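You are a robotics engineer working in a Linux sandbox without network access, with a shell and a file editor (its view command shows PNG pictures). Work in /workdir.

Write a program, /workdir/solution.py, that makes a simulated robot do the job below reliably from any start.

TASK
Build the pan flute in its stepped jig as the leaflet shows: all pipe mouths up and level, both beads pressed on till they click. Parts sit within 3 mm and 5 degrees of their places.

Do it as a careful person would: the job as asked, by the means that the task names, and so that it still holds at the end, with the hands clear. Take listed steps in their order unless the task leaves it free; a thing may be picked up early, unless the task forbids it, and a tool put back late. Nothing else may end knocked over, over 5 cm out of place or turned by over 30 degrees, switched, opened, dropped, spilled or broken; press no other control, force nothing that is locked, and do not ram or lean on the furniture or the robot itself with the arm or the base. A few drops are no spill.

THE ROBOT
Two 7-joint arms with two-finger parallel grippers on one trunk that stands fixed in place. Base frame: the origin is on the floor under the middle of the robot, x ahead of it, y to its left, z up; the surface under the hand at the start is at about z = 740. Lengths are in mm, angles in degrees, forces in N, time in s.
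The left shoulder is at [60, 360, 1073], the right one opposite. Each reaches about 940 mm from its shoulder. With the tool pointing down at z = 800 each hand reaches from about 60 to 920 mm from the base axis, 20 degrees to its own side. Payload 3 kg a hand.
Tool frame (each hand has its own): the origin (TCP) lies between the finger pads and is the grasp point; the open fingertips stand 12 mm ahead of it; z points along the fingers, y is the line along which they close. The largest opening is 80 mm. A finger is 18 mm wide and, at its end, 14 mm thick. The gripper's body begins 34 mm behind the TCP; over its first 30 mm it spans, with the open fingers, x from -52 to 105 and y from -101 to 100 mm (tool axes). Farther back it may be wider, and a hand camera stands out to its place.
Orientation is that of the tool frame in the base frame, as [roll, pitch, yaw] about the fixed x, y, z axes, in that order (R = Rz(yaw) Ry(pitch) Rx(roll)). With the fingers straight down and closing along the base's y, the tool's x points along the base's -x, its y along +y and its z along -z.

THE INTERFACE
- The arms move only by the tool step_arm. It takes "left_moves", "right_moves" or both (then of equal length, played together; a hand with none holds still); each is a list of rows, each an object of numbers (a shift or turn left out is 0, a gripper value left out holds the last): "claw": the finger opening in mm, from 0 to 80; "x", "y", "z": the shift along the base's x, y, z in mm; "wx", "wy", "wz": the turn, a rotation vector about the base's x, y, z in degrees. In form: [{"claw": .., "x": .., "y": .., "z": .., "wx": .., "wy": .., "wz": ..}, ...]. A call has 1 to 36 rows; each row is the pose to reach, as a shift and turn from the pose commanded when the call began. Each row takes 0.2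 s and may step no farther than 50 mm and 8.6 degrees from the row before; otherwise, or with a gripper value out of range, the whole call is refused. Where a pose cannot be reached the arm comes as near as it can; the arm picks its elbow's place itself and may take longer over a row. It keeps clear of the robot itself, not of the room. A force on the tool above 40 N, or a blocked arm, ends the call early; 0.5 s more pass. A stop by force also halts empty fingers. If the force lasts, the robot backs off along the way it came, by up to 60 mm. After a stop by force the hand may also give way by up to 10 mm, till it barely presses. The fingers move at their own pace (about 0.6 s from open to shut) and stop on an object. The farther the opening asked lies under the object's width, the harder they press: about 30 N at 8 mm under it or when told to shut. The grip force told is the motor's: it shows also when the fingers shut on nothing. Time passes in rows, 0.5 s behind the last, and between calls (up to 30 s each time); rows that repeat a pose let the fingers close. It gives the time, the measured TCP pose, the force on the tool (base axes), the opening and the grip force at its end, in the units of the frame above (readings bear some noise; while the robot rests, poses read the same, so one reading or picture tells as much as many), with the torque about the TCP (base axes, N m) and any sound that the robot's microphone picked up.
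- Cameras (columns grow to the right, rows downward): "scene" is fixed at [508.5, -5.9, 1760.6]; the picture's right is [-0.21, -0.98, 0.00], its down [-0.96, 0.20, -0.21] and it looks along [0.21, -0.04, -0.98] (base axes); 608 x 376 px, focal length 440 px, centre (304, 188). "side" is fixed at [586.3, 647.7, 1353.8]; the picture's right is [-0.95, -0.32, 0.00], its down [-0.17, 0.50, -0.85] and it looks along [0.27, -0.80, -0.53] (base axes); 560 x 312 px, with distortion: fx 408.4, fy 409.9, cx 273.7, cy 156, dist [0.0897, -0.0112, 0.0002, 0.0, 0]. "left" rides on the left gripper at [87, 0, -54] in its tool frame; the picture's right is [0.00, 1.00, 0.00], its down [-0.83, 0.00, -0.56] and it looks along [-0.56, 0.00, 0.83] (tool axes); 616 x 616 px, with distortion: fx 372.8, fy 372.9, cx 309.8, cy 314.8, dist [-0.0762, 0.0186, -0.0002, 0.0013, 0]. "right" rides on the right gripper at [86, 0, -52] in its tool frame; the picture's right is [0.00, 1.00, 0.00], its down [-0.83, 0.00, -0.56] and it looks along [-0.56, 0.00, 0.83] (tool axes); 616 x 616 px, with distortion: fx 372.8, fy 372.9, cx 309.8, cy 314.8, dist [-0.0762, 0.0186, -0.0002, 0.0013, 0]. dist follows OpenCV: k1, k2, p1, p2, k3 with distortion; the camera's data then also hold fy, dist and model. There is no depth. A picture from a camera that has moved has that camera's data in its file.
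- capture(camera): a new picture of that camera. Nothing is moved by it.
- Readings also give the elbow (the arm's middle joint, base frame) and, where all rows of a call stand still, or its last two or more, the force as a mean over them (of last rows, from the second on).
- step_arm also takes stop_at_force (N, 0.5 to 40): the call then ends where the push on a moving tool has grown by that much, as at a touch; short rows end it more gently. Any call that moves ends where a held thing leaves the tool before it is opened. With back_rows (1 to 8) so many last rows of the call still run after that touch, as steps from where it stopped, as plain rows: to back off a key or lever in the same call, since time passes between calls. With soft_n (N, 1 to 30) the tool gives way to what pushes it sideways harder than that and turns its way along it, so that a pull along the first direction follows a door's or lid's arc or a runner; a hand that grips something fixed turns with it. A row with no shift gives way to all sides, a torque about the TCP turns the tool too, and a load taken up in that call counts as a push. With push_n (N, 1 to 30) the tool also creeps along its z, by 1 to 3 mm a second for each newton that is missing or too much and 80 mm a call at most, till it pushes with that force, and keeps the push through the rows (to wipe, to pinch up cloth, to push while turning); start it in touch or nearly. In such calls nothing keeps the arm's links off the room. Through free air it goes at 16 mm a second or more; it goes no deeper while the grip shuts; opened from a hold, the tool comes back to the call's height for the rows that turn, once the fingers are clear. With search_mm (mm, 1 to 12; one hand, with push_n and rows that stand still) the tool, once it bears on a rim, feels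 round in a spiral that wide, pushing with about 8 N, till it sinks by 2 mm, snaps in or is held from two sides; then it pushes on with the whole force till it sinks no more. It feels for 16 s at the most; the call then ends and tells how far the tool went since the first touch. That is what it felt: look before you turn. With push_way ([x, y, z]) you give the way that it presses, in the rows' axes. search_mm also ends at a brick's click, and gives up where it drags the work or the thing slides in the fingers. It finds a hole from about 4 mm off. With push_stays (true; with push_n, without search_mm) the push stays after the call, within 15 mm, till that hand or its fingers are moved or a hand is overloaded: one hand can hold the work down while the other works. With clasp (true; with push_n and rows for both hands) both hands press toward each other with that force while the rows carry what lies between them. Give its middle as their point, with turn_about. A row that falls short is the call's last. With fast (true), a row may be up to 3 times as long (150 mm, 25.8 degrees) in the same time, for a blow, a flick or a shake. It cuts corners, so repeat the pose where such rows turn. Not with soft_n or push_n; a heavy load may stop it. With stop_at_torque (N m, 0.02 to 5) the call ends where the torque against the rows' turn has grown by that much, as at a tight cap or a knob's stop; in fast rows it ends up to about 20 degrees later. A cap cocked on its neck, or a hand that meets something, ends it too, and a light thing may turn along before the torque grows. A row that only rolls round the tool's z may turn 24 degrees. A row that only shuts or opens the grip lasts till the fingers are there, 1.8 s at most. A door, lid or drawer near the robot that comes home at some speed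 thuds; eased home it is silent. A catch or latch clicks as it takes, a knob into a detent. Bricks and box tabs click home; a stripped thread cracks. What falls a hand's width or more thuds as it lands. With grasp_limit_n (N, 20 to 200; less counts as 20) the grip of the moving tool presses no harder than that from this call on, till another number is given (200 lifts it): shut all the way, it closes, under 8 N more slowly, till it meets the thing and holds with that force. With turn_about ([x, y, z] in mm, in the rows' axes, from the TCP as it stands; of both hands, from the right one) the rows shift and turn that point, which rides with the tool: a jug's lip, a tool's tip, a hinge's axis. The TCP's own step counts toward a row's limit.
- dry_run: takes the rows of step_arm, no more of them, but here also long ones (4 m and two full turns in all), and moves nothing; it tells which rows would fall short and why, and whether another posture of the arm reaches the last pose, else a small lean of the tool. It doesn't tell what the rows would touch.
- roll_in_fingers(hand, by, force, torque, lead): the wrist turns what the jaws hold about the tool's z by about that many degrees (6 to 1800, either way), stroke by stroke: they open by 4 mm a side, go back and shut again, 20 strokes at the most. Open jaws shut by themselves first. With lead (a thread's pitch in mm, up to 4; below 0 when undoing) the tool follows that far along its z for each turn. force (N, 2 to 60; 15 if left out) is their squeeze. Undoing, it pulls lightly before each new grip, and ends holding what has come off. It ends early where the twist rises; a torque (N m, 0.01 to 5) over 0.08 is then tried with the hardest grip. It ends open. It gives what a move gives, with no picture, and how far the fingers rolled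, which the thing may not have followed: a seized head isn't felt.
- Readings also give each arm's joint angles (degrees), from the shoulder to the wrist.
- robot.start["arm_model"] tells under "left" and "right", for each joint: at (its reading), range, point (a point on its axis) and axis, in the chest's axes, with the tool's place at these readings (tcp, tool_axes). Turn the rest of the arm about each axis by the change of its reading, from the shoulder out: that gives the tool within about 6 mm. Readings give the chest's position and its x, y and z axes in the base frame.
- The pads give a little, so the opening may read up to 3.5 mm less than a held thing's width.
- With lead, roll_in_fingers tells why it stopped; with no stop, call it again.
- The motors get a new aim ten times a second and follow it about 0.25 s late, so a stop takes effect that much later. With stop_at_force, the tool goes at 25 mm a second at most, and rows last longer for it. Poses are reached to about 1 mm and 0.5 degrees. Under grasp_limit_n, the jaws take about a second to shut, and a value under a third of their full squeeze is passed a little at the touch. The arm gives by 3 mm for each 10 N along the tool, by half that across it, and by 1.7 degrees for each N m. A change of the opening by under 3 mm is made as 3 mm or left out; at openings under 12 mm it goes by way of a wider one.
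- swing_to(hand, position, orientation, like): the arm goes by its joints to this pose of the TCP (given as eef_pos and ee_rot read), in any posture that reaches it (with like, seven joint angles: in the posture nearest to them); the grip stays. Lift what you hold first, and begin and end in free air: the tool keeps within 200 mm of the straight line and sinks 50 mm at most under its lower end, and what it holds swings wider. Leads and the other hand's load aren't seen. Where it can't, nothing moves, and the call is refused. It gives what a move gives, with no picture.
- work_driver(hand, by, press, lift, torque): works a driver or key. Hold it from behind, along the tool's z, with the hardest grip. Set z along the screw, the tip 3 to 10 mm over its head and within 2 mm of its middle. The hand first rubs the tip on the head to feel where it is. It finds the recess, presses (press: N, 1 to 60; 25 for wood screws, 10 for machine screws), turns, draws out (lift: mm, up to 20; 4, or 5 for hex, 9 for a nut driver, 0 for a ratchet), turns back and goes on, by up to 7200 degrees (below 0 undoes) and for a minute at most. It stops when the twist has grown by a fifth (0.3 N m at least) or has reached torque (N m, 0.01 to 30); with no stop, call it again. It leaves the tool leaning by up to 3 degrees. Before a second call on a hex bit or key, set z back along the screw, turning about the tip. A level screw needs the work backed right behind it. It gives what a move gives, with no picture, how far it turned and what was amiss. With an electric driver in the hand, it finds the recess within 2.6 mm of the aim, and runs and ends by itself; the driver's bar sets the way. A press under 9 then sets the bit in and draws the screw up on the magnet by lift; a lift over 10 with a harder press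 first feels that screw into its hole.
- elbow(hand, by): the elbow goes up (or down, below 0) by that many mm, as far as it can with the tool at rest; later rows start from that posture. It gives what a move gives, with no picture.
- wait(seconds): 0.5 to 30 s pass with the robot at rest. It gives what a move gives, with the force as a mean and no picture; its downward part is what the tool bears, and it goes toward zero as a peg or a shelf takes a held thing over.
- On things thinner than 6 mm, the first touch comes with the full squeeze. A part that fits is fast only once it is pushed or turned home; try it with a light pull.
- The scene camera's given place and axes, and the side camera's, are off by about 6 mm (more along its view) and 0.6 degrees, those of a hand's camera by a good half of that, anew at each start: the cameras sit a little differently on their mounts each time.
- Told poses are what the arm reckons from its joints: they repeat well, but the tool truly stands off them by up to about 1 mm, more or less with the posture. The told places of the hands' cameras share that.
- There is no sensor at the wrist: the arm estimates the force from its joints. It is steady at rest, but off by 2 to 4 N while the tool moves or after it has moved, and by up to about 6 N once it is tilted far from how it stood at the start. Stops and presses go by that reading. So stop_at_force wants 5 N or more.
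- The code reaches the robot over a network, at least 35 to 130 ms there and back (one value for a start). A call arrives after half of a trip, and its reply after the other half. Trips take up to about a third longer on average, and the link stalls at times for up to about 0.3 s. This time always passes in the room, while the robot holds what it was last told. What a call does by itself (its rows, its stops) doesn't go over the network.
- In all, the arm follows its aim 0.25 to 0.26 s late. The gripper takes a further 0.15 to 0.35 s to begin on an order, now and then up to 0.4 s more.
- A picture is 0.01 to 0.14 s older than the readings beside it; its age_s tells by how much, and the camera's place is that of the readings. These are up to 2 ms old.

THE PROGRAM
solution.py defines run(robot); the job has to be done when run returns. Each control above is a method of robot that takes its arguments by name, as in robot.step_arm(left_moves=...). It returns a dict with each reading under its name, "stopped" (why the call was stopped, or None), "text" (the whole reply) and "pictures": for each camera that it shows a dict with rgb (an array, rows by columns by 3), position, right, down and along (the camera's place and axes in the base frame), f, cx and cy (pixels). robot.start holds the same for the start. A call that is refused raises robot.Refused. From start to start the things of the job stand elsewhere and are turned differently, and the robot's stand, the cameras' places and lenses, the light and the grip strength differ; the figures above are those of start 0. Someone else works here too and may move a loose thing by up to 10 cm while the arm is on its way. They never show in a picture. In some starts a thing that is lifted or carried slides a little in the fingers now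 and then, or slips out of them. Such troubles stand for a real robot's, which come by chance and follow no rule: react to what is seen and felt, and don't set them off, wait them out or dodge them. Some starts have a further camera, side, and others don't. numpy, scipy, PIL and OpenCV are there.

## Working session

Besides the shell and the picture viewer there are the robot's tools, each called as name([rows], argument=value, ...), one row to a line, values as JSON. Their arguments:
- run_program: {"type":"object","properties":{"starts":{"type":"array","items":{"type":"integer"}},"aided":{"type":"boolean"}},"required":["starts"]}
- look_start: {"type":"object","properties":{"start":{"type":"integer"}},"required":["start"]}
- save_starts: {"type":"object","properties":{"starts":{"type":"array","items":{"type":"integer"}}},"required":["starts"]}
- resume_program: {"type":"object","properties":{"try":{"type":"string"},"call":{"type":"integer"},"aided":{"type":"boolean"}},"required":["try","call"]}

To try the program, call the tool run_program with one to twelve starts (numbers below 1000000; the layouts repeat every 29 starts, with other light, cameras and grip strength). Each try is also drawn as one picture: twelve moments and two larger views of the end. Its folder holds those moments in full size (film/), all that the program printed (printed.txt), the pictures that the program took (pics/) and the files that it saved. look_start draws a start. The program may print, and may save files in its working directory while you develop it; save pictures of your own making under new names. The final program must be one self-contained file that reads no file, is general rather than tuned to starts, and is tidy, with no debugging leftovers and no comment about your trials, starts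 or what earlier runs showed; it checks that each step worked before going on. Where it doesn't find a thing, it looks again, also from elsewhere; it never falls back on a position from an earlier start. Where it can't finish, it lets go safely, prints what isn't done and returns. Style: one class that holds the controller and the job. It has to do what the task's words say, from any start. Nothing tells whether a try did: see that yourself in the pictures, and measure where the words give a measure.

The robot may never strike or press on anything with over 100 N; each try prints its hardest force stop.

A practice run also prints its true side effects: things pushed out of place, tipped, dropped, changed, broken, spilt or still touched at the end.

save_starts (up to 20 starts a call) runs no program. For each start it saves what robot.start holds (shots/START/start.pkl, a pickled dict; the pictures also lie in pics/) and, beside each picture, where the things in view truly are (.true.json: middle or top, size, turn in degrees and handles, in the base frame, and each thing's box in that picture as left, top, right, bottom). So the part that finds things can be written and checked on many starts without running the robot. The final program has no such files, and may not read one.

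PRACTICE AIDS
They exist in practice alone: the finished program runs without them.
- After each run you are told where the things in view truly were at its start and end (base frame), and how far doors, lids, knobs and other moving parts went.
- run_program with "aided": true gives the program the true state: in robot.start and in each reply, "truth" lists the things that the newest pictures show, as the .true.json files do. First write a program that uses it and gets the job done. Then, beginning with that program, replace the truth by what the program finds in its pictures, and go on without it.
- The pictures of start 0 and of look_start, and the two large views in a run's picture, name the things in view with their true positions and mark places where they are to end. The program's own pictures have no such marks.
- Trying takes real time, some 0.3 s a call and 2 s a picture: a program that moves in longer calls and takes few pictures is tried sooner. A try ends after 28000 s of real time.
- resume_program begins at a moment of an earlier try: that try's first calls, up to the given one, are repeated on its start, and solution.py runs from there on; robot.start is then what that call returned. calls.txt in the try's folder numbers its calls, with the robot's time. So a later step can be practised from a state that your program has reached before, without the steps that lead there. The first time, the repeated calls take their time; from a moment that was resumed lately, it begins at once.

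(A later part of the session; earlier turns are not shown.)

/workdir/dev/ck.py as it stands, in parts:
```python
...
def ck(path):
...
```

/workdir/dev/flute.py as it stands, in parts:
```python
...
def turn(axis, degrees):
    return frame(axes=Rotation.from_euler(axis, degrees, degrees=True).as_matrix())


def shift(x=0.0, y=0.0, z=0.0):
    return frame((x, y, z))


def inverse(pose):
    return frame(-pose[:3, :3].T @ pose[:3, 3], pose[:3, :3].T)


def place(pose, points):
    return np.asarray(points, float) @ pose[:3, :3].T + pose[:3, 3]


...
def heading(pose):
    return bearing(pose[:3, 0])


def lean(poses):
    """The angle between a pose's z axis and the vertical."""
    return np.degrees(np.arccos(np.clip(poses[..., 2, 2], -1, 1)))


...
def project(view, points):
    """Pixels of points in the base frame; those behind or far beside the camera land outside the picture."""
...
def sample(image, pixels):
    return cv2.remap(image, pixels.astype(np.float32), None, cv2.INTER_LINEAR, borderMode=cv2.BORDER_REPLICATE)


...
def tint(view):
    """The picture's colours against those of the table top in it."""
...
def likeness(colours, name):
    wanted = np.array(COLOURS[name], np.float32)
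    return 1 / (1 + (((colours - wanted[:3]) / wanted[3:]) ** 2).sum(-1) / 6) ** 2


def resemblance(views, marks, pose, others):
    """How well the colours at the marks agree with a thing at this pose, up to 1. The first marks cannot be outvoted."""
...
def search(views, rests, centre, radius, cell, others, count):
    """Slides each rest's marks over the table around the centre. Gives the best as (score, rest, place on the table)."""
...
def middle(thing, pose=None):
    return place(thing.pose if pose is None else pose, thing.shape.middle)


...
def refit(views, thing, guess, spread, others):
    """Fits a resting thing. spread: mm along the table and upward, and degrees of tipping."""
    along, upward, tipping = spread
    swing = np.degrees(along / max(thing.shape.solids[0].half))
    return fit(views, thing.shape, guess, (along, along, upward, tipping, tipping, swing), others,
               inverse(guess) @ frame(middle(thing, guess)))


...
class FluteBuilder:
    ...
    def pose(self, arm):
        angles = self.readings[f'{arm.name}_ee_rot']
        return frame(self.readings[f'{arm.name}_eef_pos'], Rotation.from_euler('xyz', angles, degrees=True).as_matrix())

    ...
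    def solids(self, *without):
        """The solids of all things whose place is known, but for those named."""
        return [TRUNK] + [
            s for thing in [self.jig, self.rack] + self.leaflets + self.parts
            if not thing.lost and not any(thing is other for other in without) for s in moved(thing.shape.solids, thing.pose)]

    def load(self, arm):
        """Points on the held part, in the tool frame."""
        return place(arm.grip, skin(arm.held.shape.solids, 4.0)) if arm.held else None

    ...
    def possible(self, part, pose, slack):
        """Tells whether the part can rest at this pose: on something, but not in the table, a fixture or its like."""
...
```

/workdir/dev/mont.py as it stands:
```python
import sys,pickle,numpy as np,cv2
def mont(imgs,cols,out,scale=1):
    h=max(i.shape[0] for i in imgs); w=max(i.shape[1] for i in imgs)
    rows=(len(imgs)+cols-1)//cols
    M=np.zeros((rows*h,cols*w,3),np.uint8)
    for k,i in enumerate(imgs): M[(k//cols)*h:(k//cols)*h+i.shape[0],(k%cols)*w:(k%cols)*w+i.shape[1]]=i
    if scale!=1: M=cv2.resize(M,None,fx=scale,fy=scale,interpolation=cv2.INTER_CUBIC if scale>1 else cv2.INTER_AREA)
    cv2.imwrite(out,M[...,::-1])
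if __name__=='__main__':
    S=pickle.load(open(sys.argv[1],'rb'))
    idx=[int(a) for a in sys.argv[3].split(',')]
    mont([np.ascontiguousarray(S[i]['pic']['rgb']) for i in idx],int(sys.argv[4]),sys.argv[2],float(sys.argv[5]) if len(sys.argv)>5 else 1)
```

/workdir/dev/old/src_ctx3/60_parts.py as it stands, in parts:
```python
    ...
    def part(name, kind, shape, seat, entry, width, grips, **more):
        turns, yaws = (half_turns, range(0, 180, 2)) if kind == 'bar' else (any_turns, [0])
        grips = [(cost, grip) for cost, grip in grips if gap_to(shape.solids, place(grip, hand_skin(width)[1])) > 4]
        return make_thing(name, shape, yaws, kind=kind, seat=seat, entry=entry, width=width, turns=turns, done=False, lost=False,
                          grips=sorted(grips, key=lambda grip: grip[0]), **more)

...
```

```bash
cd /workdir; cat dev/src/40_search.py dev/src/60_parts.py; cat dev/lg.sh dev/f.sh dev/show.py dev/ck.py dev/lv.py
```

```text
# ---------------------------------------------------------------- searching pictures by colour

def log_colours(rgb):
    logs = np.log(rgb + 8.0)
    return np.stack([logs.mean(-1), logs[..., 0] - logs[..., 1], logs[..., 2] - logs[..., 1]], -1)


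def tint(view):
    """The picture's colours against those of the table top in it."""
    if view.tint is None:
        colours = log_colours(cv2.GaussianBlur(view.rgb, (0, 0), 0.8))
        pixels = colours[::4, ::4].reshape(-1, 3)
        pixels = pixels[pixels[:, 0] > np.percentile(pixels[:, 0], 25)]
        wood = np.array([0.31, -0.36])
        for width in (0.12, 0.1, 0.08, 0.06, 0.05, 0.05):
            weight = np.exp(-0.5 * (((pixels[:, 1:] - wood) / width) ** 2).sum(1)) + 1e-12
            wood = weight @ pixels[:, 1:] / weight.sum()
        view.tint = (colours - np.r_[weight @ pixels[:, 0] / weight.sum(), wood]).astype(np.float32)
    return view.tint


def likeness(colours, name):
    wanted = np.array(COLOURS[name], np.float32)
    return 1 / (1 + (((colours - wanted[:3]) / wanted[3:]) ** 2).sum(-1) / 6) ** 2


def resemblance(views, marks, pose, others):
    """How well the colours at the marks agree with a thing at this pose, up to 1. The first marks cannot be outvoted."""
    shares, weights = [], np.array([weight for _, weight, _ in marks])
    for name, _, points in marks:
        points, values = place(pose, points), []
        for view in views:
            pixels = project(view, points)
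            seen = in_picture(view, pixels, 1) & ~hidden(others + view.solids, points, view.pose[:3, 3])
            values += list(likeness(sample(tint(view), pixels[None])[0], name)[seen])
        shares.append(np.mean(values) if values else UNSEEN)
    return min(weights @ shares / weights[weights > 0].sum(), 1.5 * shares[0])


def colour_map(views, name, points, others):
    """The mean likeness to the colour at a grid of points, over the views that show them."""
    total, count = 0.0, 0
    for view in views:
        pixels = project(view, points)
        seen = in_picture(view, pixels, 1)
        seen[seen] = ~hidden(others + view.solids, points[seen], view.pose[:3, 3])
        total, count = total + seen * likeness(sample(tint(view), pixels), name), count + seen
    return np.where(count > 0, total / np.maximum(count, 1), UNSEEN).astype(np.float32)


def table_grid(centre, cells, cell):
    steps = np.arange(-cells, cells + 1) * cell
    return np.stack(np.meshgrid(steps + centre[0], steps + centre[1], [TABLE], indexing='ij'), -1)[:, :, 0]


def search(views, rests, centre, radius, cell, others, count):
    """Slides each rest's marks over the table around the centre. Gives the best as (score, rest, place on the table)."""
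    extent = int(max(np.hypot(*points[:, :2].T).max() for rest in rests for _, _, points in rest.marks) / cell) + 2
    ground = table_grid(centre, int(radius / cell) + extent, cell)
    inner = ground[extent:-extent, extent:-extent]
    layer = lru_cache(maxsize=None)(lambda name, z: colour_map(views, name, ground + z * UP, others))
    size, places = len(inner), []
    for rest in rests:
        best, best_yaw = np.full((size, size), -9.0, np.float32), np.zeros((size, size))
        for yaw in rest.yaws:
            score = np.zeros((size, size), np.float32)
            for name, weight, points in rest.marks:
                for (i, j), z in zip(np.rint(place(turn('z', yaw), points)[:, :2] / cell).astype(int) + extent, points[:, 2]):
                    score += np.float32(weight / len(points)) * layer(name, round(z))[i:i + size, j:j + size]
            best_yaw[score > best] = yaw
            best = np.maximum(best, score)
        best /= sum(weight for _, weight, _ in rest.marks if weight > 0)
        for _ in range(count):
            at = np.unravel_index(best.argmax(), best.shape)
            places.append((float(best[at]), rest, frame(inner[at]) @ turn('z', best_yaw[at])))
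            best[np.linalg.norm(inner - inner[at], axis=-1) < max(16, 0.5 * extent * cell)] = -9
    return sorted(places, key=lambda found: -found[0])[:count]


# ---------------------------------------------------------------- the parts and how they are held

def resting(shape, roll=0.0, pitch=0.0, base=0.0):
    """The pose of a shape tipped about x and y, with its middle over the origin and its lowest point at the base."""
    pose = turn('y', pitch) @ turn('x', roll) @ frame(-shape.middle)
    return shift(z=base - place(pose, skin(shape.solids, 3.0))[:, 2].min()) @ pose


def make_rest(pose, marks, yaws, loose=False):
    """A way that a thing may lie, with its marks above the table and the headings at which to search for it.
    A loose rest also stands for the heights and slopes near its own."""
    marks = [(name, weight, place(pose, points)) for name, weight, points in marks]
    if lean(pose) > 1:
        for _, _, points in marks:
            points[:, 2] = np.maximum(4 * np.round(points[:, 2] / 4), 0)
    return SimpleNamespace(pose=pose, marks=marks, yaws=yaws, loose=loose)


def make_thing(name, shape, rests, kind=None, alike=(), **more):
    """rests: the usual one first; alike: poses, in the thing's own frame, that its colours cannot tell from its own."""
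    return SimpleNamespace(name=name, shape=shape, rests=rests, kind=kind, alike=list(alike), pose=None, lost=True, **more)


def make_fixture(name, shape, yaws):
    return make_thing(name, shape, [make_rest(np.eye(4), shape.marks, yaws)])


def make_hold(cost, pose, width, exact=True, rolls=(0,), reach=0.0):
    """A way to hold a part: the tool's pose in the part's frame. Only an exact hold will do for seating it.
    The tool may come rolled about a point between the pads, where the part rights itself as they close."""
    return SimpleNamespace(cost=cost, pose=pose, width=width, exact=exact, roll_costs=(np.array(rolls) / 6) ** 2,
                           rolls=np.array([shift(z=reach) @ turn('x', roll) @ shift(z=-reach) for roll in rolls]))


def bar_holds(pegged):
    holds = []
    for tilt in range(-48, 49, 8):
        tips = 12 * np.cos(np.radians(tilt)) + 9 * abs(np.sin(np.radians(tilt))) + 2
        for x in (0, -21, 21, -42, 42, -58, 58, -78, 78, -96, 96):
            holds.append(make_hold(((x - 21) / 35) ** 2 + max(tilt, 0) / 16, shift(x, 0, tips) @ tool_axes(0, tilt), 28, abs(x) < 60))
        for x in (-31.5, 31.5, -73.5, 73.5):
            holds += [make_hold((x / 35) ** 2, shift(x, 8, 7) @ turn('x', -90) @ tool_axes(yaw, tilt), 14, False) for yaw in (0, 180)]
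        if pegged:
            holds += [make_hold(3, shift(PEGS[1], 0, COLLAR + tips) @ tool_axes(yaw, tilt), 7, False) for yaw in range(0, 360, 15)]
    return holds


def round_holds(width, stations, pad_points, rolls=(0,)):
    """Holds across a round part, with a station (cost, height) of its axis at a point (cost, x, z) between the pads."""
    return [make_hold(cost + more, shift(z=height) @ tool_axes(0, tilt) @ shift(-x, 0, -z), width, True, rolls, z)
            for cost, height in stations for more, x, z in pad_points for tilt in range(-176, 177, 8)]


def make_part(name, kind, shape, rests, alike, seat, entry, holds, stands):
    """seat: its place in the jig; entry: the height over that where it is free; stands: the ways to set it down.
    Its span runs from its middle to one of its ends."""
    span = {'bar': (104, 0, 0), 'pipe': shape.middle, 'bead': (0, 0, 0)}[kind]
    turns = np.array([turn('z', angle) for angle in range(0, 360, 180 if kind == 'bar' else 10)])
    return make_thing(name, shape, rests, kind, alike, seat=seat, entry=entry, holds=holds, turns=turns, span=np.array(span),
                      exact_holds=[hold for hold in holds if hold.exact],
                      stands=[resting(shape, roll) for roll in stands], misses=[], shut_in=False, clicked=False, done=False)


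def end_for_end(shape):
    return frame(shape.middle) @ turn('y', 180) @ frame(-shape.middle)


def make_bar(name, pegged, height, entry):
    shape, half, whole = bar_shape(pegged), range(0, 180, 2), range(0, 360, 3)
    rests = [make_rest(shift(z=base), shape.marks, half) for base in (0, height)]
    rests += [make_rest(resting(shape, roll, pitch), shape.side_marks if roll > 45 else shape.marks, whole, roll + pitch != 90)
              for roll, pitch in [(90, 0), (25, 0), (65, 0)] + [(roll, pitch) for roll in (0, 90) for pitch in (9, 18, 28)]]
    return make_part(name, 'bar', shape, rests, [end_for_end(shape)] * pegged, shift(z=height), entry, bar_holds(pegged), (0, 90))


def make_pipe(x, length, colour):
    shape, foot = pipe_shape(length, colour), MOUTH - length
    rests = [make_rest(shift(z=base), shape.marks, [0]) for base in (5, 0, 12, *(MOUTH - np.array(PIPE_LENGTHS)))]
    rests += [make_rest(resting(shape, 90, 0, base), shape.side_marks, range(0, 180, 4)) for base in (0, 12, RACK, POST + BAR)]
    rests += [make_rest(resting(shape, roll), shape.side_marks, range(0, 360, 4), True) for roll in (82, 74, 66, 57, 48, 38, 26)]
    stations = [(0, length - 25), (0.4, length - 16), (1.8, length - 9), (3, length - 3), (3, length / 2), (6, 16)]
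    holds = round_holds(16, stations, [(0, 0, 0), (1.5, 0, 7), (2, -6, 8), (2, 6, 8)])
    return make_part(f'{colour} pipe', 'pipe', shape, rests, [end_for_end(shape)], shift(x, 0, foot), POST + BAR + 10 - foot,
                     holds, (0, 90))


def make_bead(name, x):
    shape, top = bead_shape(), POST + COLLAR + BAR
    rests = [make_rest(shift(z=base), shape.marks, [0], True) for base in (0, 12, RACK, POST + BAR, top + 2)]
    alike = [resting(shape, 180)] + [turn('z', yaw) @ resting(shape, roll) for roll in (90, 130) for yaw in range(0, 360, 24)]
    pad_points = [(0, 0, 7), (0.5, -4, 7.5), (0.5, 4, 7.5), (1.2, -6, 8), (1.2, 6, 8), (3, 0, 11), (4, -5, 11), (4, 5, 11)]
    holds = round_holds(19, [(0, 8)], pad_points, (0, -5, 5, -10, 10))
    return make_part(name, 'bead', shape, rests, alike, shift(x, 0, top), 22, holds, (0, 102))


def make_parts():
    """The parts in the leaflet's order."""
    return [make_bar('pegged bar', True, POST, 16), *map(make_pipe, HOLES, PIPE_LENGTHS, PIPE_COLOURS),
            make_bar('upper bar', False, POST + COLLAR, MOUTH + 10 - POST - COLLAR),
            *map(make_bead, ('first bead', 'second bead'), PEGS)]


def middle(thing, pose=None):
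    return place(thing.pose if pose is None else pose, thing.shape.middle)


def grounded(part, pose):
    """The pose, raised if it reaches into the table."""
    return shift(z=max(TABLE - place(pose, skin(part.shape.solids, 12.0))[:, 2].min(), 0)) @ pose


def refit(views, thing, guess, spread, others):
    """Fits a resting thing. spread: mm along the table and upward, and degrees of tipping."""
    along, upward, tipping = spread
    swing = np.degrees(along / max(thing.shape.solids[0].half))
    return fit(views, thing.shape, guess, (along, along, upward, tipping, tipping, swing), others,
               inverse(guess) @ frame(middle(thing, guess)))


def wrong_way_round(views, thing, pose, others):
    """Tells whether the thing is a pipe whose mouth, at this pose, would show brighter than its closed foot."""
    shades = []
    for end in (pose, pose @ end_for_end(thing.shape)) if thing.kind == 'pipe' else ():
        points, values = place(end, ring(2, 2 * thing.shape.middle[2])), []
        for view in views:
            eye, pixels = view.pose[:3, 3], project(view, points)
            if (unit(eye - points[0]) @ end[:3, 2] > 0.42 and in_picture(view, pixels).all()
                    and not hidden(others + view.solids, points, eye).any()):
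                values.append(sample(tint(view), pixels[None])[0, :, 0].min())
        shades.append(np.mean(values) if values else DUSK + 0.8 * abs(pose[2, 2]))
    return bool(shades) and shades[0] > shades[1]


def solve_mount(sightings, jig, jig_spread):
    """The hand camera's true place against its told one, and the jig's pose, from several sightings of the jig."""
    floor = np.diag(np.array([0.4, 0.4, 0.4, 0.08, 0.08, 0.08]) ** 2)
    weights = [np.linalg.cholesky(np.linalg.inv(np.linalg.inv(s.information + 1e-3 * np.eye(6)) + floor)).T for s in sightings]

    def misses(x):
        mount, pose = from_twist(x[:6]), jig @ from_twist(x[6:])
        return np.concatenate([w @ to_twist(inverse(pose) @ s.told @ mount @ s.seen) for s, w in zip(sightings, weights)]
                              + [x[:6] / (4, 4, 5, 0.4, 0.4, 0.4), x[6:] / jig_spread])

    x = least_squares(misses, np.zeros(12), loss='soft_l1', f_scale=2.5).x
    return from_twist(x[:6]), jig @ from_twist(x[6:])


def upright(pose):
    """The pose set upright on the table."""
    return shift(pose[0, 3], pose[1, 3], TABLE) @ turn('z', heading(pose))


def offset(part, pose, wanted):
    """How far (mm) and by how much (degrees) the part at this pose is off the wanted one."""
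    between = inverse(wanted) @ pose
    angle = max(lean(between), abs(wrap(2 * heading(between))) / 2 * (part.kind == 'bar'))
    return np.linalg.norm(middle(part, pose) - middle(part, wanted)), angle


# lg.sh RUN pattern [n] [width] : log from the pattern on
sed -n "/$2/,\$p" /workdir/runs/$1/log.txt | grep -v "^\[ *[0-9]*\] \(confirm\|inspect\|sight_jig\|use\|above_seat\|CHECKPOINT\|view_of\|release\|check_seat\)" | grep -v "${5:-zzzz}" | sed -E 's/q \[[^]]*\]//; s/^\[ *[0-9]+\] //; s/namespace.*//; s/ +/ /g; s/claw=None //; s/stop_at_force/saf/' | cut -c1-${4:-200} | head -${3:-40}
sed -E 's/q \[[^]]*\]//; s/^\[ *[0-9]+\] //; s/namespace.*//; s/ +/ /g; s/bead17[^ ]*749[^ ]*//g; s/claw=None //; s/stop_at_force/saf/' | grep -vE "^ ?(TRUE *$|confirm|inspect|sight_jig|CHECKP|\[ ?[0-9-]|plan|park|release|check_seat)" | cut -c1-${1:-170}
import sys,pickle,numpy as np,cv2
sys.path.insert(0,'/workdir/dev')
from mont import mont
def draw(v,k,sc=1,fits=True):
    im=cv2.resize(v['rgb'],None,fx=sc,fy=sc,interpolation=cv2.INTER_CUBIC) if sc!=1 else v['rgb'].copy()
    last={}
    for f in v.get('fits',[]): last[f[0]]=f
    for name,pose,sup,px,ok in (last.values() if fits else []):
        for p,g in zip(px,ok): cv2.circle(im,tuple(int(a) for a in ((p+.5)*sc-.5)*16),11,(0,255,0) if g else (255,0,0),-1,cv2.LINE_AA,4)
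    cv2.putText(im,f"#{k} {v['arm'][0]}",(5,22),0,.7,(0,255,255),2)
    return im
if __name__=='__main__':
    D=pickle.load(open(f'/workdir/runs/{sys.argv[1]}/views.pkl','rb'))['views']
    idx=[]
    for a in sys.argv[2].split(','):
        idx+= list(range(int(a.split('-')[0]),min(int(a.split('-')[1])+1,len(D)))) if '-' in a else [int(a)]
    sc=float(sys.argv[4]) if len(sys.argv)>4 else 1
    mont([draw(D[i],i,max(sc,1),len(sys.argv)<6) for i in idx],int(sys.argv[3]),'/workdir/v/m.png',min(sc,1))
import sys,glob,pickle,types; sys.path.insert(0,'/workdir/dev')
import numpy as np; np.set_printoptions(suppress=True,precision=1,linewidth=200)
import flute; from flute import *
def ck(path):
    st=pickle.load(open('/workdir/runs/'+path,'rb'))
    b=FluteBuilder(types.SimpleNamespace(start=st['start'],Refused=KeyError)); b.readings=st['readings']; b.unseen=[]; vars(b).update(st['own'])
    for t,d in zip([b.jig,b.rack]+b.parts,st['things']): vars(t).update(d)
    for p in st['leaflets']:
        l=make_fixture('leaflet',leaflet_shape(),[0]); l.pose=p; l.lost=False; b.leaflets.append(l)
    for a,d in zip(b.arms,st['arms']): vars(a).update(d); a.held=next((p for p in b.parts if p.name==d['held']),None)
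    return b
import sys,glob;sys.path.insert(0,'/workdir/dev')
from flute import *; from tl import *
import t_reach
def P(c,a,z=740): return shift(c[0],c[1],z)@turn('z',a)
def load(run,idx=None):
    D=pickle.load(open(f'/workdir/runs/{run}/views.pkl','rb')); V=[]
    for k,d in enumerate(D['views']):
        if idx is not None and k not in idx: continue
        A=d['pose'][:3,:3]
        v=make_view(dict(rgb=d['rgb'],position=d['pose'][:3,3],right=A[:,0],down=A[:,1],along=A[:,2],f=d['focal'][0],fy=d['focal'][1],cx=d['centre'][0],cy=d['centre'][1],dist=d['dist']))
        v.told=d['told']; v.pose=v.told@D['mount'][d['arm']]; v.d=d; v.id=k; v.tool=d['tool']
        v.solids=moved([Solid(s.pose,s.half+1,s.round) for s in hand_solids(d['gap'])[:7]],d['tool']); V.append(v)
    return D,V
def true(s):
    th,pipes,rack,jig,leaf=t_reach.layout(s%29)
    g=lambda n:[P(t['centre'],t['yaw']) for t in th if n in t['name']]
    T={'jig':jig,'rack':rack,'pegged bar':g('pegged')[0],'upper bar':g('upper')[0],'first bead':g('bead')[0],'second bead':g('bead')[1]}
    for L,c in zip(PIPE_LENGTHS,PIPE_COLOURS): T[c+' pipe']=pipes[L]
    return T,leaf
def things():
    return [make_fixture('jig',jig_shape(),range(0,360,3)),make_fixture('rack',rack_shape(),range(0,180,3))]+make_parts()
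```

```bash
cd /workdir; sed -n 250,408p dev/src/70_job.py
```

```text
                along = bearing(thing.pose[:3, 2]) - bearing(point - arm.points[0])
                lying = thing.kind == 'pipe' and abs(thing.pose[2, 2]) < 0.7
                sides = ((along + 25, 10), (along + 205, 10)) if lying else ((-70, -10), (70, -10))
                near = [view for yaw, tilt in sides for view in self.view_of(arm, point, distance, yaw, tilt, thing)]
                if self.spot(thing, near + views[-1:], point, 24, 2.0, tumbled):
                    return
                thing.lost = True
        self.vain_searches += 1
        raise RuntimeError(f'the {thing.name} is nowhere to be seen')

    def confirm(self, part, view, spread=(2, 0.7, 0.4)):
        """Measures a resting part anew, if the view shows its place. Tells whether it is there; if not, it is lost."""
        found = refit([view], part, part.pose, spread, self.solids(part))
        if found.count >= 20:
            part.lost = found.support < (0.42 if part.kind == 'bead' else 0.55)
            part.pose = part.pose if part.lost else found.pose
        return not part.lost

    def inspect(self, arm, view):
        """Measures how the held part sits in the fingers, and notes it if it has slid."""
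        part, tool, solids = arm.held, self.pose(arm), self.solids(arm.held)
        close = found = fit([view], part.shape, tool @ arm.anchor, (0.7, 0.8, 0.6, 0.7, 0.3, 0.7), solids, inverse(arm.anchor))
        best = close.support + 0.04 + 8 / max(close.count, 30)
        for drop in (0,) if close.support > 0.65 else (0, 8, 16, 24, 32):
            slid = fit([view], part.shape, shift(z=-drop) @ tool @ arm.anchor, (4, 1, 4, 1.5, 6, 1.5), solids, inverse(arm.anchor))
            if slid.support - 0.002 * drop > best and slid.count > close.count / 2:
                best, found = slid.support - 0.002 * drop, slid
        if found.support < (0.55 if part.kind == 'pipe' else 0.33):
            raise RuntimeError(f'the {part.name} is not in the fingers as it was')
        arm.grip, part.pose = inverse(tool) @ found.pose, found.pose
        if found is not close:
            arm.anchor = arm.grip

    def sight_jig(self, arm, views):
        """Measures the jig, with what is seated in it, as these views have it."""
        done = [part for part in self.parts if part.done]
        whole = joined([thing.shape for thing in [self.jig] + done], [np.eye(4)] + [part.seat for part in done])
        found = fit(views, whole, arm.jig, (1.0, 1.0, 0.8, 0.12, 0.12, 0.2), self.solids(self.jig, arm.held, *done), shift(z=POST))
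        if found.count >= 100 and found.support > 0.55 and np.linalg.norm((found.pose - arm.jig)[:3, 3]) < 4:
            self.jig.pose = found.pose
            for part in done:
                part.pose = self.seat_of(part)

    # ------------------------------------------------------------ planning

    def plan(self, part, holds, goals, entry, start=None, bound=np.inf):
        """A good hand and one of the holds to take the part from the start (where it is) to one of the goals, or None."""
        start, goals = grounded(part, part.pose) if start is None else start, np.reshape(goals, (-1, 1, 4, 4))
        solids, best, enough = self.solids(part), SimpleNamespace(cost=bound, arm=None), bound
        tools = part.turns @ np.array([hold.pose for hold in holds])[:, None]
        least = slant(start @ tools).min(1) + slant(goals[0] @ tools).min(1) + [hold.cost for hold in holds]
        for k in np.argsort(least):
            hold, gap = holds[k], holds[k].width + SPARE
            if least[k] >= enough:
                break
            if gap_to(part.shape.solids, place(hold.pose, hand_skin(gap)[1])) < 4:
                continue
            picks, puts = (start @ tools[k, :, None] @ hold.rolls).reshape(-1, 4, 4), (goals @ tools[k]).reshape(-1, 4, 4)
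            costs = hold.cost + slant(picks) + np.resize(hold.roll_costs, len(picks)) + staleness(picks, part.misses)
            pads, eyes = (picks @ shift(z=6))[:, :3, 3].mean(0), (picks @ self.arms[0].camera)[:, :3, 3]
            costs += 2.5 * hidden(solids, eyes + HOVER * UP, pads) + 1.5 * hidden(solids, eyes, pads)
            for arm in self.hands():
                cost, pick = cheapest(arm, picks, costs + arm.parked + (not arm.calibrated), gap, solids, [HOVER * UP],
                                      best.cost - min((slant(puts) + stretch(arm, puts)).min(), 99))
                if pick is not None:
                    cost, put = cheapest(arm, puts, cost + slant(puts), gap, solids, [entry * UP], best.cost)
                    if put is not None:
                        enough = (cost + least[k]) / 2
                        best = SimpleNamespace(cost=cost, arm=arm, hold=hold, roll=hold.rolls[pick % len(hold.rolls)],
                                               approach=inverse(start) @ picks[pick])
        return best if best.arm else None

    def effort(self, part, pose, built=True, bound=HARD):
        """The cost of taking a part at this pose with a plain hold: as things are, or for a bead, once all else is built."""
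        solids = self.solids(part) if not built or part.kind != 'bead' else self.solids(*self.parts) + [
            s for other in self.parts if other.kind != 'bead' for s in moved(other.shape.solids, self.seat_of(other))]
        holds = [hold for hold in part.holds if hold.cost < 2]
        picks = (grounded(part, pose) @ part.turns @ np.array([hold.pose for hold in holds])[:, None]).reshape(-1, 4, 4)
        costs = np.repeat([hold.cost for hold in holds], len(part.turns)) + slant(picks)
        return min(cheapest(arm, picks, costs, holds[0].width + SPARE, solids, [HOVER * UP], bound)[0] for arm in self.arms)

    def plan_push(self, arms, part, point, height, way):
        """The best hand and pose to push the part along the way, with the shut fingers or the foot of a held pipe
        starting at this height over the point. Gives None if there is none."""
        axes = np.array([tool_axes(yaw, tilt) for yaw in range(0, 360, 15) for tilt in range(-40, 41, 8)])
        best = SimpleNamespace(cost=np.inf, arm=None)
        for arm in arms:
            load, solids = self.load(arm), self.solids(part, arm.held)
            tip, pusher = (arm.grip @ shift(z=6), load) if arm.held else (shift(z=12) @ turn('x', 180), hand_skin(0)[0])
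            tools = frame(point) @ axes @ frame(-tip[:3, 3])
            tools[:, 2, 3] = height - (axes[:, 2, :3] @ pusher.T).min(1)
            eyes = (tools @ arm.camera)[:, :3, 3] + way + (HOVER - 20) * UP
            costs = slant(tools) + (lean(tools @ tip) / 16) ** 2 + arm.parked + 4 * hidden(solids, eyes, middle(part) + way)
            askew = abs((unit(way) @ tools[:, :3, :2]).prod(1))
            costs += np.linalg.norm(tools[:, :3, 0] - arm.aim[:3, 0], axis=1) + 4 * askew * (not arm.held)
            cost, k = cheapest(arm, tools, costs, round(self.gap(arm)) if arm.held else 0, solids, [(HOVER - 20) * UP, way],
                               best.cost, load)
            if k is not None:
                best = SimpleNamespace(cost=cost, arm=arm, tool=tools[k], way=way)
        return best if best.arm else None

    def plan_topple(self, bar, pose):
        """The push that lays a bar on its underside, if it lies on its side and has room to fall."""
        for side in (-1,) if bar is self.parts[0] else (-1, 1):
            way, centre = side * unit(pose[:3, 2] * (1, 1, 0)), middle(bar, pose)
            fallen = shift(*(centre + 24 * way)[:2], TABLE) @ turn('z', heading(pose))
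            points = place(fallen, skin(bar.shape.solids, 5.0))
            if gap_to(self.solids(bar), points) > 4 and self.on_table(points):
                push = self.plan_push(self.hands(), bar, centre - 29 * way, centre[2] + 5, 42 * way + 6 * UP)
                if push:
                    return push
        return None

    def plan_stroke(self, arm, part, pose, step):
        """The push that shifts a part from this pose by the step, or None."""
        way, across, start, solids = unit(step), unit(np.cross(UP, step)), middle(part, pose), self.solids(part, arm.held)
        points = place(grounded(part, pose), skin(part.shape.solids, 4.0))
        rear = ((start - points) @ way)[abs((points - start) @ across) < 10].max()
        behind = start - (RUN_UP + rear + (8 if arm.held else 11.5)) * way + np.outer((0,) if arm.held else (0, -7, 7), across)
        room = np.minimum(distance_to(solids, behind + 3 * UP), 14)
        if (room.max() < 10 or gap_to(solids, np.r_[points + step / 2, points + step]) < min(gap_to(solids, points) - 0.7, 0.5)
                or not self.on_table(points + step + 10 * way)):
            return None
        return self.plan_push([arm], part, behind[room.argmax()], points[:, 2].min() + 2, step + RUN_UP * way)

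    def plan_raking(self, arm, part):
        """The stops on a short way along which this arm can push the part to where it is easy to take."""
        start, best, bound = middle(part), [], HARD + 12
        along = part.pose[:3, :3] @ part.span
        angles = bearing(along) + np.arange(0, 360, 90) if np.hypot(*along[:2]) > 20 else heading(self.jig.pose) + np.arange(0, 360, 15)
        steps = [place(turn('z', angle), (2 * STROKE, 0, 0)) for angle in angles]
        paths, visited = [[start]], start[None]
        for path in paths:
            toll, pose = 1.5 * len(path), frame(path[-1] - start) @ part.pose
            for step in steps if toll < bound else ():
                if np.linalg.norm(visited - path[-1] - step, axis=1).min() > 14 and self.plan_stroke(arm, part, pose, step):
                    paths.append(path + [path[-1] + step])
                    visited = np.r_[visited, paths[-1][-1:]]
                    cost = toll + self.effort(part, frame(step) @ pose, bound=min(bound - toll, HARD - 2))
                    if cost < bound:
                        best, bound = paths[-1][1:], cost
        return best

    def on_table(self, points):
        cells = np.clip(np.rint((points[:, :2] - self.ground[0, 0, :2]) / CELL).astype(int), 0, len(self.bare) - 1)
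        return self.bare[cells[:, 0], cells[:, 1]].all()

    def onward_cost(self, part, pose, bound):
        """The cost of the step that would follow if the part rested at this pose."""
        if lean(pose) < 30 and part.kind == 'bead':
            return self.effort(part, pose, bound=bound)
        if lean(pose) > 30 and part.kind == 'bar':
            plan = self.plan_topple(part, pose)
        else:
            goals = [self.seat_of(part)] + [upright(frame(middle(part, pose)))] * int(lean(pose) > 30)
            plan = self.plan(part, part.exact_holds, goals, part.entry, pose, bound)
        return plan.cost if plan else np.inf

    def free_places(self, part, stand):
```

```bash
cd /workdir; grep -n "DROPPED\|seek \|spot \|TROUBLE" runs/025_start325/log.txt | tail -40 | cut -c1-170
```

```text
973:[  622] TROUBLE the upper bar is nowhere to be seen
975:[  622] seek upper bar
980:[  622] spot upper bar [] [1049.8  341.1  740. ] 240 3.0 True
981:[  622] spot -> False 0.0s
986:[  623] spot upper bar [] [1049.8  341.1  740. ] 240 3.0 True
987:[  623] spot -> False 0.0s
1000:[  638] spot upper bar [#90,#91] [764.3 -34.9 740.1] 380 3.0 True
1003:[  646] spot -> True 8.1s
1008:[  646] spot upper bar [#91] [1072.   346.5  757.6] 24 2.0 True
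1009:[  648] spot -> False 1.3s
1028:[  663] spot upper bar [#91,#92,#93,#94] [764.3 -34.9 740.1] 380 3.0 True
1031:[  677] spot -> True 13.9s
1036:[  678] spot upper bar [#94] [1053.   345.7  758.2] 24 2.0 True
1037:[  679] spot -> False 1.3s
1038:[  679] seek RAISED the upper bar is nowhere to be seen
1039:[  679] TROUBLE the upper bar is nowhere to be seen
1041:[  679] seek upper bar
1046:[  679] spot upper bar [] [1053.  341.  740.] 240 3.0 True
1047:[  679] spot -> False 0.0s
1052:[  679] spot upper bar [] [1053.  341.  740.] 240 3.0 True
1053:[  679] spot -> False 0.0s
1066:[  695] spot upper bar [#95,#96] [764.3 -34.9 740.1] 380 3.0 True
1069:[  703] spot -> True 7.7s
1074:[  703] spot upper bar [#96] [1049.8  345.8  758.2] 24 2.0 True
1075:[  703] spot -> False 0.6s
1094:[  717] spot upper bar [#96,#97,#98,#99] [764.3 -34.9 740.1] 380 3.0 True
1095:[  731] spot -> False 14.3s
1096:[  731] seek RAISED the upper bar is nowhere to be seen
1097:[  731] TROUBLE the upper bar is nowhere to be seen
1099:[  731] seek upper bar
1104:[  731] spot upper bar [] [1049.7  341.   740. ] 240 3.0 True
1105:[  731] spot -> False 0.0s
1110:[  731] spot upper bar [] [1049.7  341.   740. ] 240 3.0 True
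1111:[  731] spot -> False 0.0s
1124:[  746] spot upper bar [#100,#101] [764.3 -34.9 740.1] 380 3.0 True
1125:[  754] spot -> False 8.8s
1144:[  767] spot upper bar [#101,#102,#103,#104] [764.3 -34.9 740.1] 380 3.0 True
1145:[  781] spot -> False 13.3s
1146:[  781] seek RAISED the upper bar is nowhere to be seen
1147:[  781] TROUBLE the upper bar is nowhere to be seen
```

```bash
cd /workdir; grep -n "DROPPED\|seek \|spot \|TROUBLE\|fit upper\|lean" runs/025_start325/log.txt | sed -n '/DROPPED upper/,$p' | head -50 | cut -c1-190; ls runs/025_start325 | head -30
```

```text
835:[  469] DROPPED upper bar
840:[  471] TROUBLE the upper bar slipped out of the fingers
843:[  473] seek upper bar
856:[  481] spot upper bar [#76,#77] [732.6 -34.7 740. ] 240 3.0 True
857:[  486] spot -> False 4.7s
870:[  500] spot upper bar [#76,#77,#78,#79] [732.6 -34.7 740. ] 240 3.0 True
871:[  510] spot -> False 10.1s
884:[  522] spot upper bar [#78,#79,#80,#81] [764.3 -34.9 740.1] 380 3.0 True
885:[  536] spot -> False 14.1s
904:[  550] spot upper bar [#81,#82,#83,#84] [764.3 -34.9 740.1] 380 3.0 True
905:[  565]     fit upper bar [81, 82, 83, 84] sup 0.57 n 1172 at [1073.   344.3  750.5] 177.5 d [-0. -0. -0. -0.  0.  0.] 0.1s
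906:[  565]     lean 43
907:[  565] spot -> True 14.6s
912:[  565] spot upper bar [#84] [1073.   349.1  755.6] 24 2.0 True
913:[  566] spot -> False 1.4s
914:[  566] seek RAISED the upper bar is nowhere to be seen
915:[  566] TROUBLE the upper bar is nowhere to be seen
917:[  566] seek upper bar
922:[  567] spot upper bar [] [1073.   344.3  740. ] 240 3.0 True
923:[  567] spot -> False 0.0s
928:[  567] spot upper bar [] [1073.   344.3  740. ] 240 3.0 True
929:[  567] spot -> False 0.0s
942:[  581] spot upper bar [#85,#86] [764.3 -34.9 740.1] 380 3.0 True
943:[  589] spot -> False 8.1s
962:[  604] spot upper bar [#86,#87,#88,#89] [764.3 -34.9 740.1] 380 3.0 True
963:[  620]     fit upper bar [86, 87, 88, 89] sup 0.63 n 656 at [1049.8  341.   753. ] 177.8 d [-0.  0. -0. -0.  0. -0.] 0.1s
964:[  620]     lean 43
965:[  620] spot -> True 16.3s
970:[  621] spot upper bar [#89] [1049.8  345.8  758.1] 24 2.0 True
971:[  622] spot -> False 1.5s
972:[  622] seek RAISED the upper bar is nowhere to be seen
973:[  622] TROUBLE the upper bar is nowhere to be seen
975:[  622] seek upper bar
980:[  622] spot upper bar [] [1049.8  341.1  740. ] 240 3.0 True
981:[  622] spot -> False 0.0s
986:[  623] spot upper bar [] [1049.8  341.1  740. ] 240 3.0 True
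987:[  623] spot -> False 0.0s
1000:[  638] spot upper bar [#90,#91] [764.3 -34.9 740.1] 380 3.0 True
1001:[  646]     fit upper bar [90, 91] sup 0.62 n 671 at [1072.   341.7  752.5] 177.5 d [-0. -0.  0. -0.  0. -0.] 0.1s
1002:[  646]     lean 43
1003:[  646] spot -> True 8.1s
1008:[  646] spot upper bar [#91] [1072.   346.5  757.6] 24 2.0 True
1009:[  648] spot -> False 1.3s
1028:[  663] spot upper bar [#91,#92,#93,#94] [764.3 -34.9 740.1] 380 3.0 True
1029:[  677]     fit upper bar [91, 92, 93, 94] sup 0.65 n 658 at [1053.   341.   753.1] 177.5 d [-0.  0.  0. -0.  0. -0.] 0.1s
1030:[  677]     lean 43
1031:[  677] spot -> True 13.9s
1036:[  678] spot upper bar [#94] [1053.   345.7  758.2] 24 2.0 True
1037:[  679] spot -> False 1.3s
1038:[  679] seek RAISED the upper bar is nowhere to be seen
calls.txt
ck_013.pkl
ck_021.pkl
ck_031.pkl
ck_053.pkl
ck_063.pkl
ck_071.pkl
ck_081.pkl
ck_089.pkl
ck_099.pkl
ck_107.pkl
ck_111.pkl
ck_119.pkl
ck_128.pkl
ck_139.pkl
ck_148.pkl
ck_158.pkl
ck_167.pkl
ck_177.pkl
ck_185.pkl
ck_195.pkl
ck_203.pkl
ck_208.pkl
ck_226.pkl
ck_236.pkl
ck_246.pkl
ck_256.pkl
film
film.png
log.txt
```

```bash
cd /workdir; python dev/show.py 025_start325 76-81 3 0.8 nofits
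```

```text
(no output)
```

View /workdir/v/m.png

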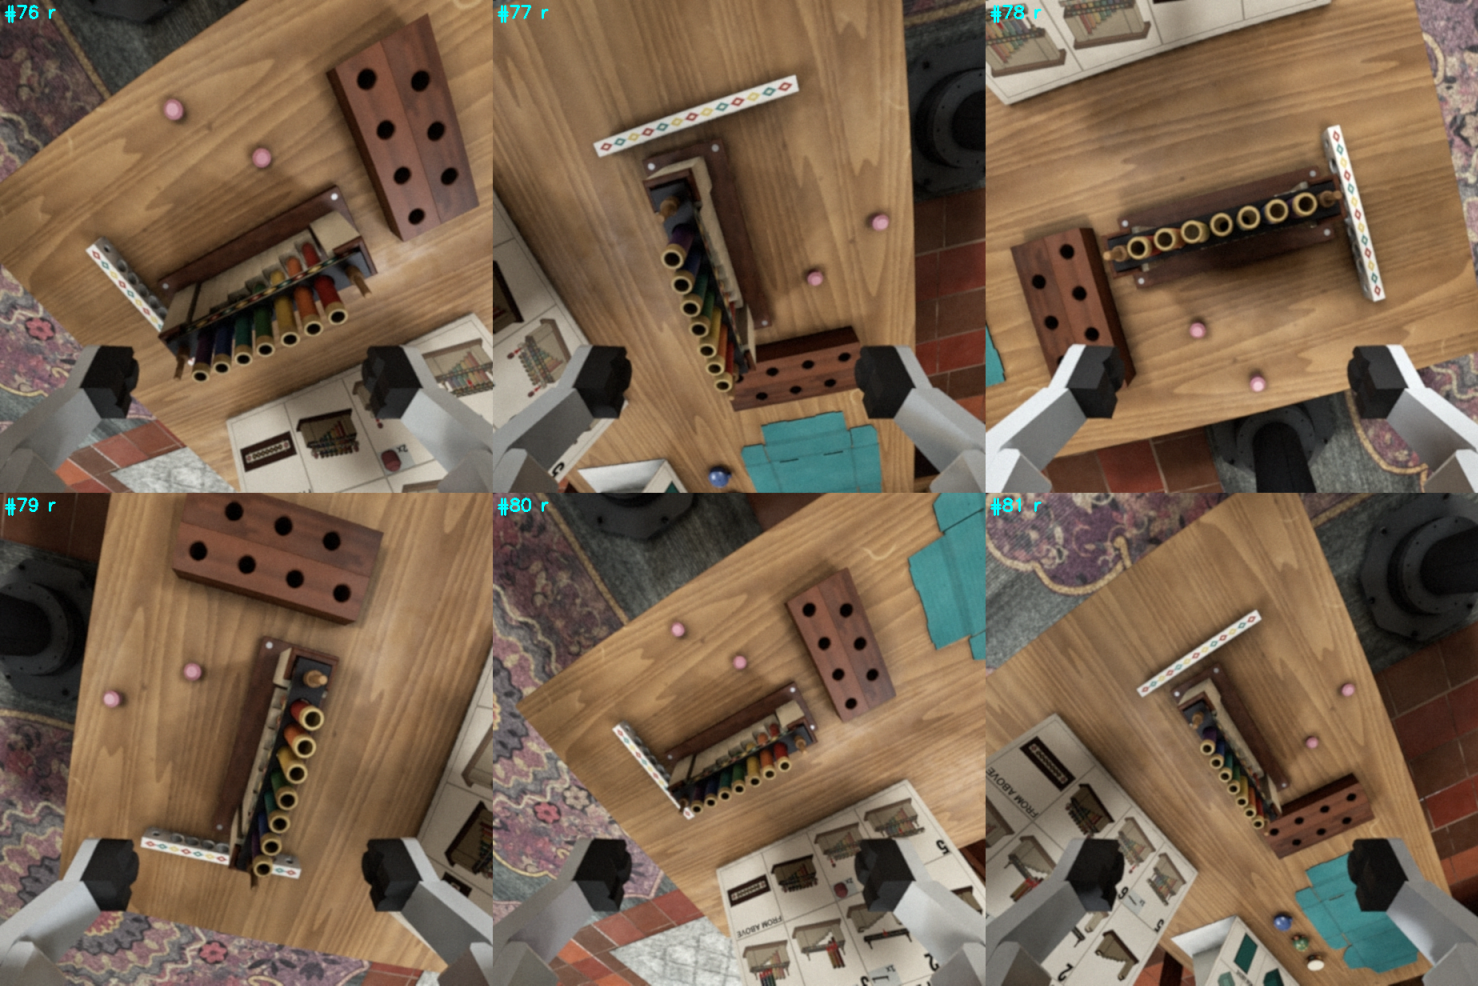

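```bash
cd /workdir; sed -n 1,65p dev/src/00_head.py; grep -n "def bar_shape" -A32 dev/src/20_shapes.py; cat dev/t_drop1.py | head -40
```

```text
"""Builds the pan flute in its stepped jig, in the order of the leaflet. Lengths are in mm, angles in degrees."""
from collections import namedtuple
from contextlib import suppress
from functools import lru_cache
from types import SimpleNamespace

import cv2
import numpy as np
from scipy.optimize import least_squares
from scipy.spatial.transform import Rotation

Solid = namedtuple('Solid', 'pose half round')

TABLE = 740.0
UP = np.array([0.0, 0.0, 1.0])
PIPE_LENGTHS = (135, 120, 107, 100, 90, 80, 71)
PIPE_COLOURS = ('red', 'orange', 'yellow', 'green', 'teal', 'blue', 'purple')
HOLES = np.arange(-3, 4) * 21.0
PEGS = (-90.0, 90.0)
POST = 92.0          # the jig's posts, above the table
STEP_TOP = 161.0     # a step's top plus the length of its pipe
MOUTH = 155.0        # the mouths of the seated pipes, above the table
BAR, COLLAR, PIN, BEAD, RACK = 14.0, 30.0, 54.0, 17.0, 35.0
SPARE = 9            # how much wider than a part the fingers open
HOVER = 55.0         # the hand's height over a grasp, before and after it
RUN_UP, STROKE = 7.0, 15.0     # a push on a bead: before the touch, and after it
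CELL = 5.0           # the grid of the table's map
EASY, HARD = 5.0, 9.0     # costs of a grasp
SLACK = np.array([0.5, 0.5, 0.5, 0.25, 0.25, 0.25])     # between a commanded and a reached pose
EDGE_NOISE = 1.0     # pixels
UNSEEN = 0.25        # the likeness to any colour of a point that no picture shows
DUSK = -1.45         # the brightness that parts a lying pipe's mouth from its foot
REST = np.array([0.0, 10.0, 0.0, 110.0, 0.0, 60.0, 0.0])
STRETCHED = 33.0     # the elbow joint at the edge of reach
ARM_SPAN, WRIST_BACK, WRIST_SIDE = 718.0, 207.0, 88.0   # shoulder to wrist; wrist behind and beside the tool's origin
CALIBRATION_VIEWS = ((0, -20, 420), (80, 0, 420), (120, -30, 380), (0, 20, 480), (-75, -10, 400))   # yaw, tilt, distance

# Colours against the table's, as logarithms: brightness, red over green, blue over green; then their spreads.
COLOURS = {
    'table': (-0.08, 0.01, 0, 0.35, 0.06, 0.07),
    'dark': (-1.6, 0, 0, 0.6, 0.3, 0.35),
    'maple': (0.42, -0.2, 0.22, 0.3, 0.06, 0.07),
    'walnut': (-0.65, 0.14, 0.11, 0.3, 0.09, 0.08),
    'ebony': (-0.9, -0.2, 0.3, 0.55, 0.07, 0.07),
    'ivory': (0.58, -0.25, 0.31, 0.2, 0.05, 0.05),
    'paper': (0.35, -0.21, 0.26, 0.4, 0.07, 0.08),
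    'pink': (0.3, 0.04, 0.38, 0.3, 0.09, 0.07),
    'cane': (0.13, -0.11, 0.01, 0.25, 0.06, 0.08),
    'red': (-0.9, 0.82, 0.07, 0.35, 0.22, 0.1),
    'orange': (-0.47, 0.37, -0.25, 0.3, 0.14, 0.09),
    'yellow': (-0.31, 0.01, -0.42, 0.35, 0.07, 0.09),
    'green': (-1.09, -0.6, -0.19, 0.45, 0.22, 0.1),
    'teal': (-0.77, -0.77, 0.21, 0.4, 0.28, 0.12),
    'blue': (-0.93, -0.44, 0.74, 0.45, 0.2, 0.3),
    'purple': (-1.6, 0.21, 0.66, 0.6, 0.14, 0.3),
    'lit red': (-0.4, 0.54, 0.22, 0.45, 0.18, 0.09),
    'lit orange': (-0.12, 0.23, -0.09, 0.4, 0.1, 0.08),
    'lit yellow': (0.05, -0.08, -0.23, 0.4, 0.07, 0.09),
    'lit green': (-0.65, -0.54, -0.03, 0.45, 0.14, 0.09),
    'lit teal': (-0.45, -0.68, 0.27, 0.5, 0.14, 0.08),
    'lit blue': (-0.35, -0.45, 0.68, 0.45, 0.12, 0.12),
    'lit purple': (-0.55, 0.05, 0.65, 0.5, 0.11, 0.12),
}


86:def bar_shape(pegged):
87-    solids = [box(-104, 104, -14, 14, 0, BAR)]
88-    edges = [rectangle(-104, 104, -14, 14, BAR), rectangle(-104, 104, -14, 14, 0, -1, 6)]
89-    edges += [line((s * 104, t * 14, 0), (s * 104, t * 14, BAR), (s, t, 0)) for s in (-1, 1) for t in (-1, 1)]
90-    edges += [bore(x, z, 8.55, 1.35, up) for x in HOLES for z, up in ((BAR, 1), (0, -1))]
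91-    flanks = []
92-    for x in PEGS:
93-        if pegged:
94-            solids += [rod(x, 0, 6.5, BAR, COLLAR), rod(x, 0, 3.5, COLLAR, PIN)]
95-            flanks += [(x, 0, 6.5, BAR + 1.3, COLLAR - 1.3), (x, 0, 3.5, COLLAR, PIN - 1)]
96-            edges += [circle(x, 0, z, 6.5, count=14) for z in (BAR + 1.3, COLLAR - 1.3)]
97-            edges += [circle(x, 0, COLLAR, 5.2, (0, 0.6), count=12), circle(x, 0, PIN, 2.5, (0, 0.6), count=10)]
98-        else:
99-            edges += [bore(x, z, 4.1, 1.3, up, 14) for z, up in ((BAR, 1), (0, -1))]
100-    colour, along = 'ebony' if pegged else 'ivory', np.linspace(-94.5, 94.5, 10)
101-    marks = [(colour, 1.0, np.r_[spots(along, (-10, 10), [BAR]), spots((-100, 100), [0], [BAR])]),
102-             (colour, -0.6, spots(along, (-27, 27), [7])), (colour, -0.4, spots((-117, 117), (-8, 0, 8), [7])),
103-             ('dark', 0.4, spots(HOLES, [0], [BAR]))]
104-    if pegged:
105-        marks.append((colour, -0.3, spots(PEGS, [0], [COLLAR - 4])))
106-    side_marks = [(colour, 1.0, spots(along, (4, 12), [7])), (colour, -0.6, spots(along, [0], (-24, 38))),
107-                  (colour, -0.4, spots((-117, 117), (-8, 8), [7]))]
108-    return make_shape(solids, edges, marks, flanks, side_marks=side_marks)
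109-
110-
111-def pipe_shape(length, colour):
112-    edges = [circle(0, 0, length, 7.14, facing=(0.25, 1), least=0.1, count=24),
113-             circle(0, 0, length, 5.66, (0, 0.6), least=0.2, count=24),
114-             circle(0, 0, 0.35, 5.75, (2.9, 0), (0.79, -0.61), 0, 30), circle(0, 0, 3.3, 8, (0.6, 0), (-0.79, 0.61), 0, 30)]
115-    edges += [circle(0, 0, z, 8, (0.6, 0), count=30) for z in (8.2, length - 8.06)]
116-    marks = [(colour, 1.0, spots([0], [0], np.linspace(length - 38, length - 20, 4))),
117-             ('cane', 0.6, ring(6.5, length)), ('dark', 0.4, spots([0], [0], [length]))]
118-    along, lit = np.linspace(14, length - 14, 7), f'lit {colour}'
from t_drop import *
def one(run,name,ids,radius=240,cell=3.0,centre=None):
    b=ck(sorted(glob.glob(f'/workdir/runs/{run}/ck_*'))[-1].split('runs/')[1]); P={p.name:p for p in b.parts}
    D,V=load(run,ids); part=P[name]
    for p in b.parts:
        if not p.lost: p.pose=V[0].d['things'][p.name]
    for n,_ in cases(run):
        P[n].lost=True
        if n==name: break
    part.pose=V[0].d['things'][name]; b.parts[0].lost=False; b.parts[0].pose=V[0].d['things']['pegged bar']
    T=truth_of(part,V); print(run,name,[(t['centre'],t['tilt']) for t in T]); others=b.solids(part)
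    for score,rest,ground in search(V,part.rests,upright(part.pose)[:3,3] if centre is None else centre,radius,cell,others,8):
        for alike in [np.eye(4)]+part.alike[:1]:
            g=ground@rest.pose@alike; ok=b.possible(part,g,8+cell); s=''
            if ok:
                f=refit(V,part,g,(cell,2.5,3),others); col=resemblance(V,rest.marks,f.pose@inverse(rest.pose@alike),others)
                s=f'-> {middle(part,f.pose).round()} lean {lean(f.pose):.0f} n {f.count} sup {f.support:.2f} col {col:.2f} poss {b.possible(part,f.pose,4+cell/2)}'
            if ok or alike is part.alike[0]: print(f'  {score:.2f}',middle(part,g).round(),round(lean(g)),s)
if __name__=='__main__':
  for a in sys.argv[1:]:
    r,n,i=a.split(':'); one('021_start'+r,n+' pipe',[int(i),int(i)+1])
```

```bash
cd /workdir; cat > dev/t_bar.py <<'E'
from ck import *; from lv import load
run='025_start325'
b=ck(sorted(glob.glob(f'/workdir/runs/{run}/ck_*'))[-1].split('runs/')[1]); part=b.parts[8]
D,V=load(run,[76,77])
others=b.solids(part)
print([(p.name,p.lost) for p in b.parts])
for score,rest,ground in search(V,part.rests,np.array([732.6,-34.7,740]),240,3.0,others,8):
    g=ground@rest.pose; ok=b.possible(part,g,11); 
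    f=refit(V,part,g,(3,.7,.6),others); col=resemblance(V,rest.marks,f.pose@inverse(rest.pose),others)
    print(f'{score:.2f}',middle(part,g).round(),round(lean(g)),round(heading(g)),ok,f'-> {middle(part,f.pose).round()} lean {lean(f.pose):.0f} n {f.count} sup {f.support:.2f} col {col:.2f} poss {b.possible(part,f.pose,5.5)}')
g=shift(741,-186,740)@turn('z',2)@part.rests[2].pose
for v in V:
    for name,w,pts in part.rests[2].marks[:1]:
        p=place(g@inverse(part.rests[2].pose),pts); px=project(v,p); c=sample(tint(v),px[None])[0]
        print(p[:2],np.c_[c,likeness(c,name)].round(2).T)
E
sed -i 's/precision=1/precision=2/' dev/ck.py; cd dev; python t_bar.py
```

```text
Traceback (most recent call last):
  File "/workdir/dev/t_bar.py", line 1, in <module>
    from ck import *; from lv import load
                      ^^^^^^^^^^^^^^^^^^^
  File "/workdir/dev/lv.py", line 3, in <module>
    import t_reach
  File "/workdir/dev/t_reach.py", line 4, in <module>
    found=pickle.load(open('dev/found.pkl','rb'))
                      ~~~~^^^^^^^^^^^^^^^^^^^^^^
FileNotFoundError: [Errno 2] No such file or directory: 'dev/found.pkl'
```

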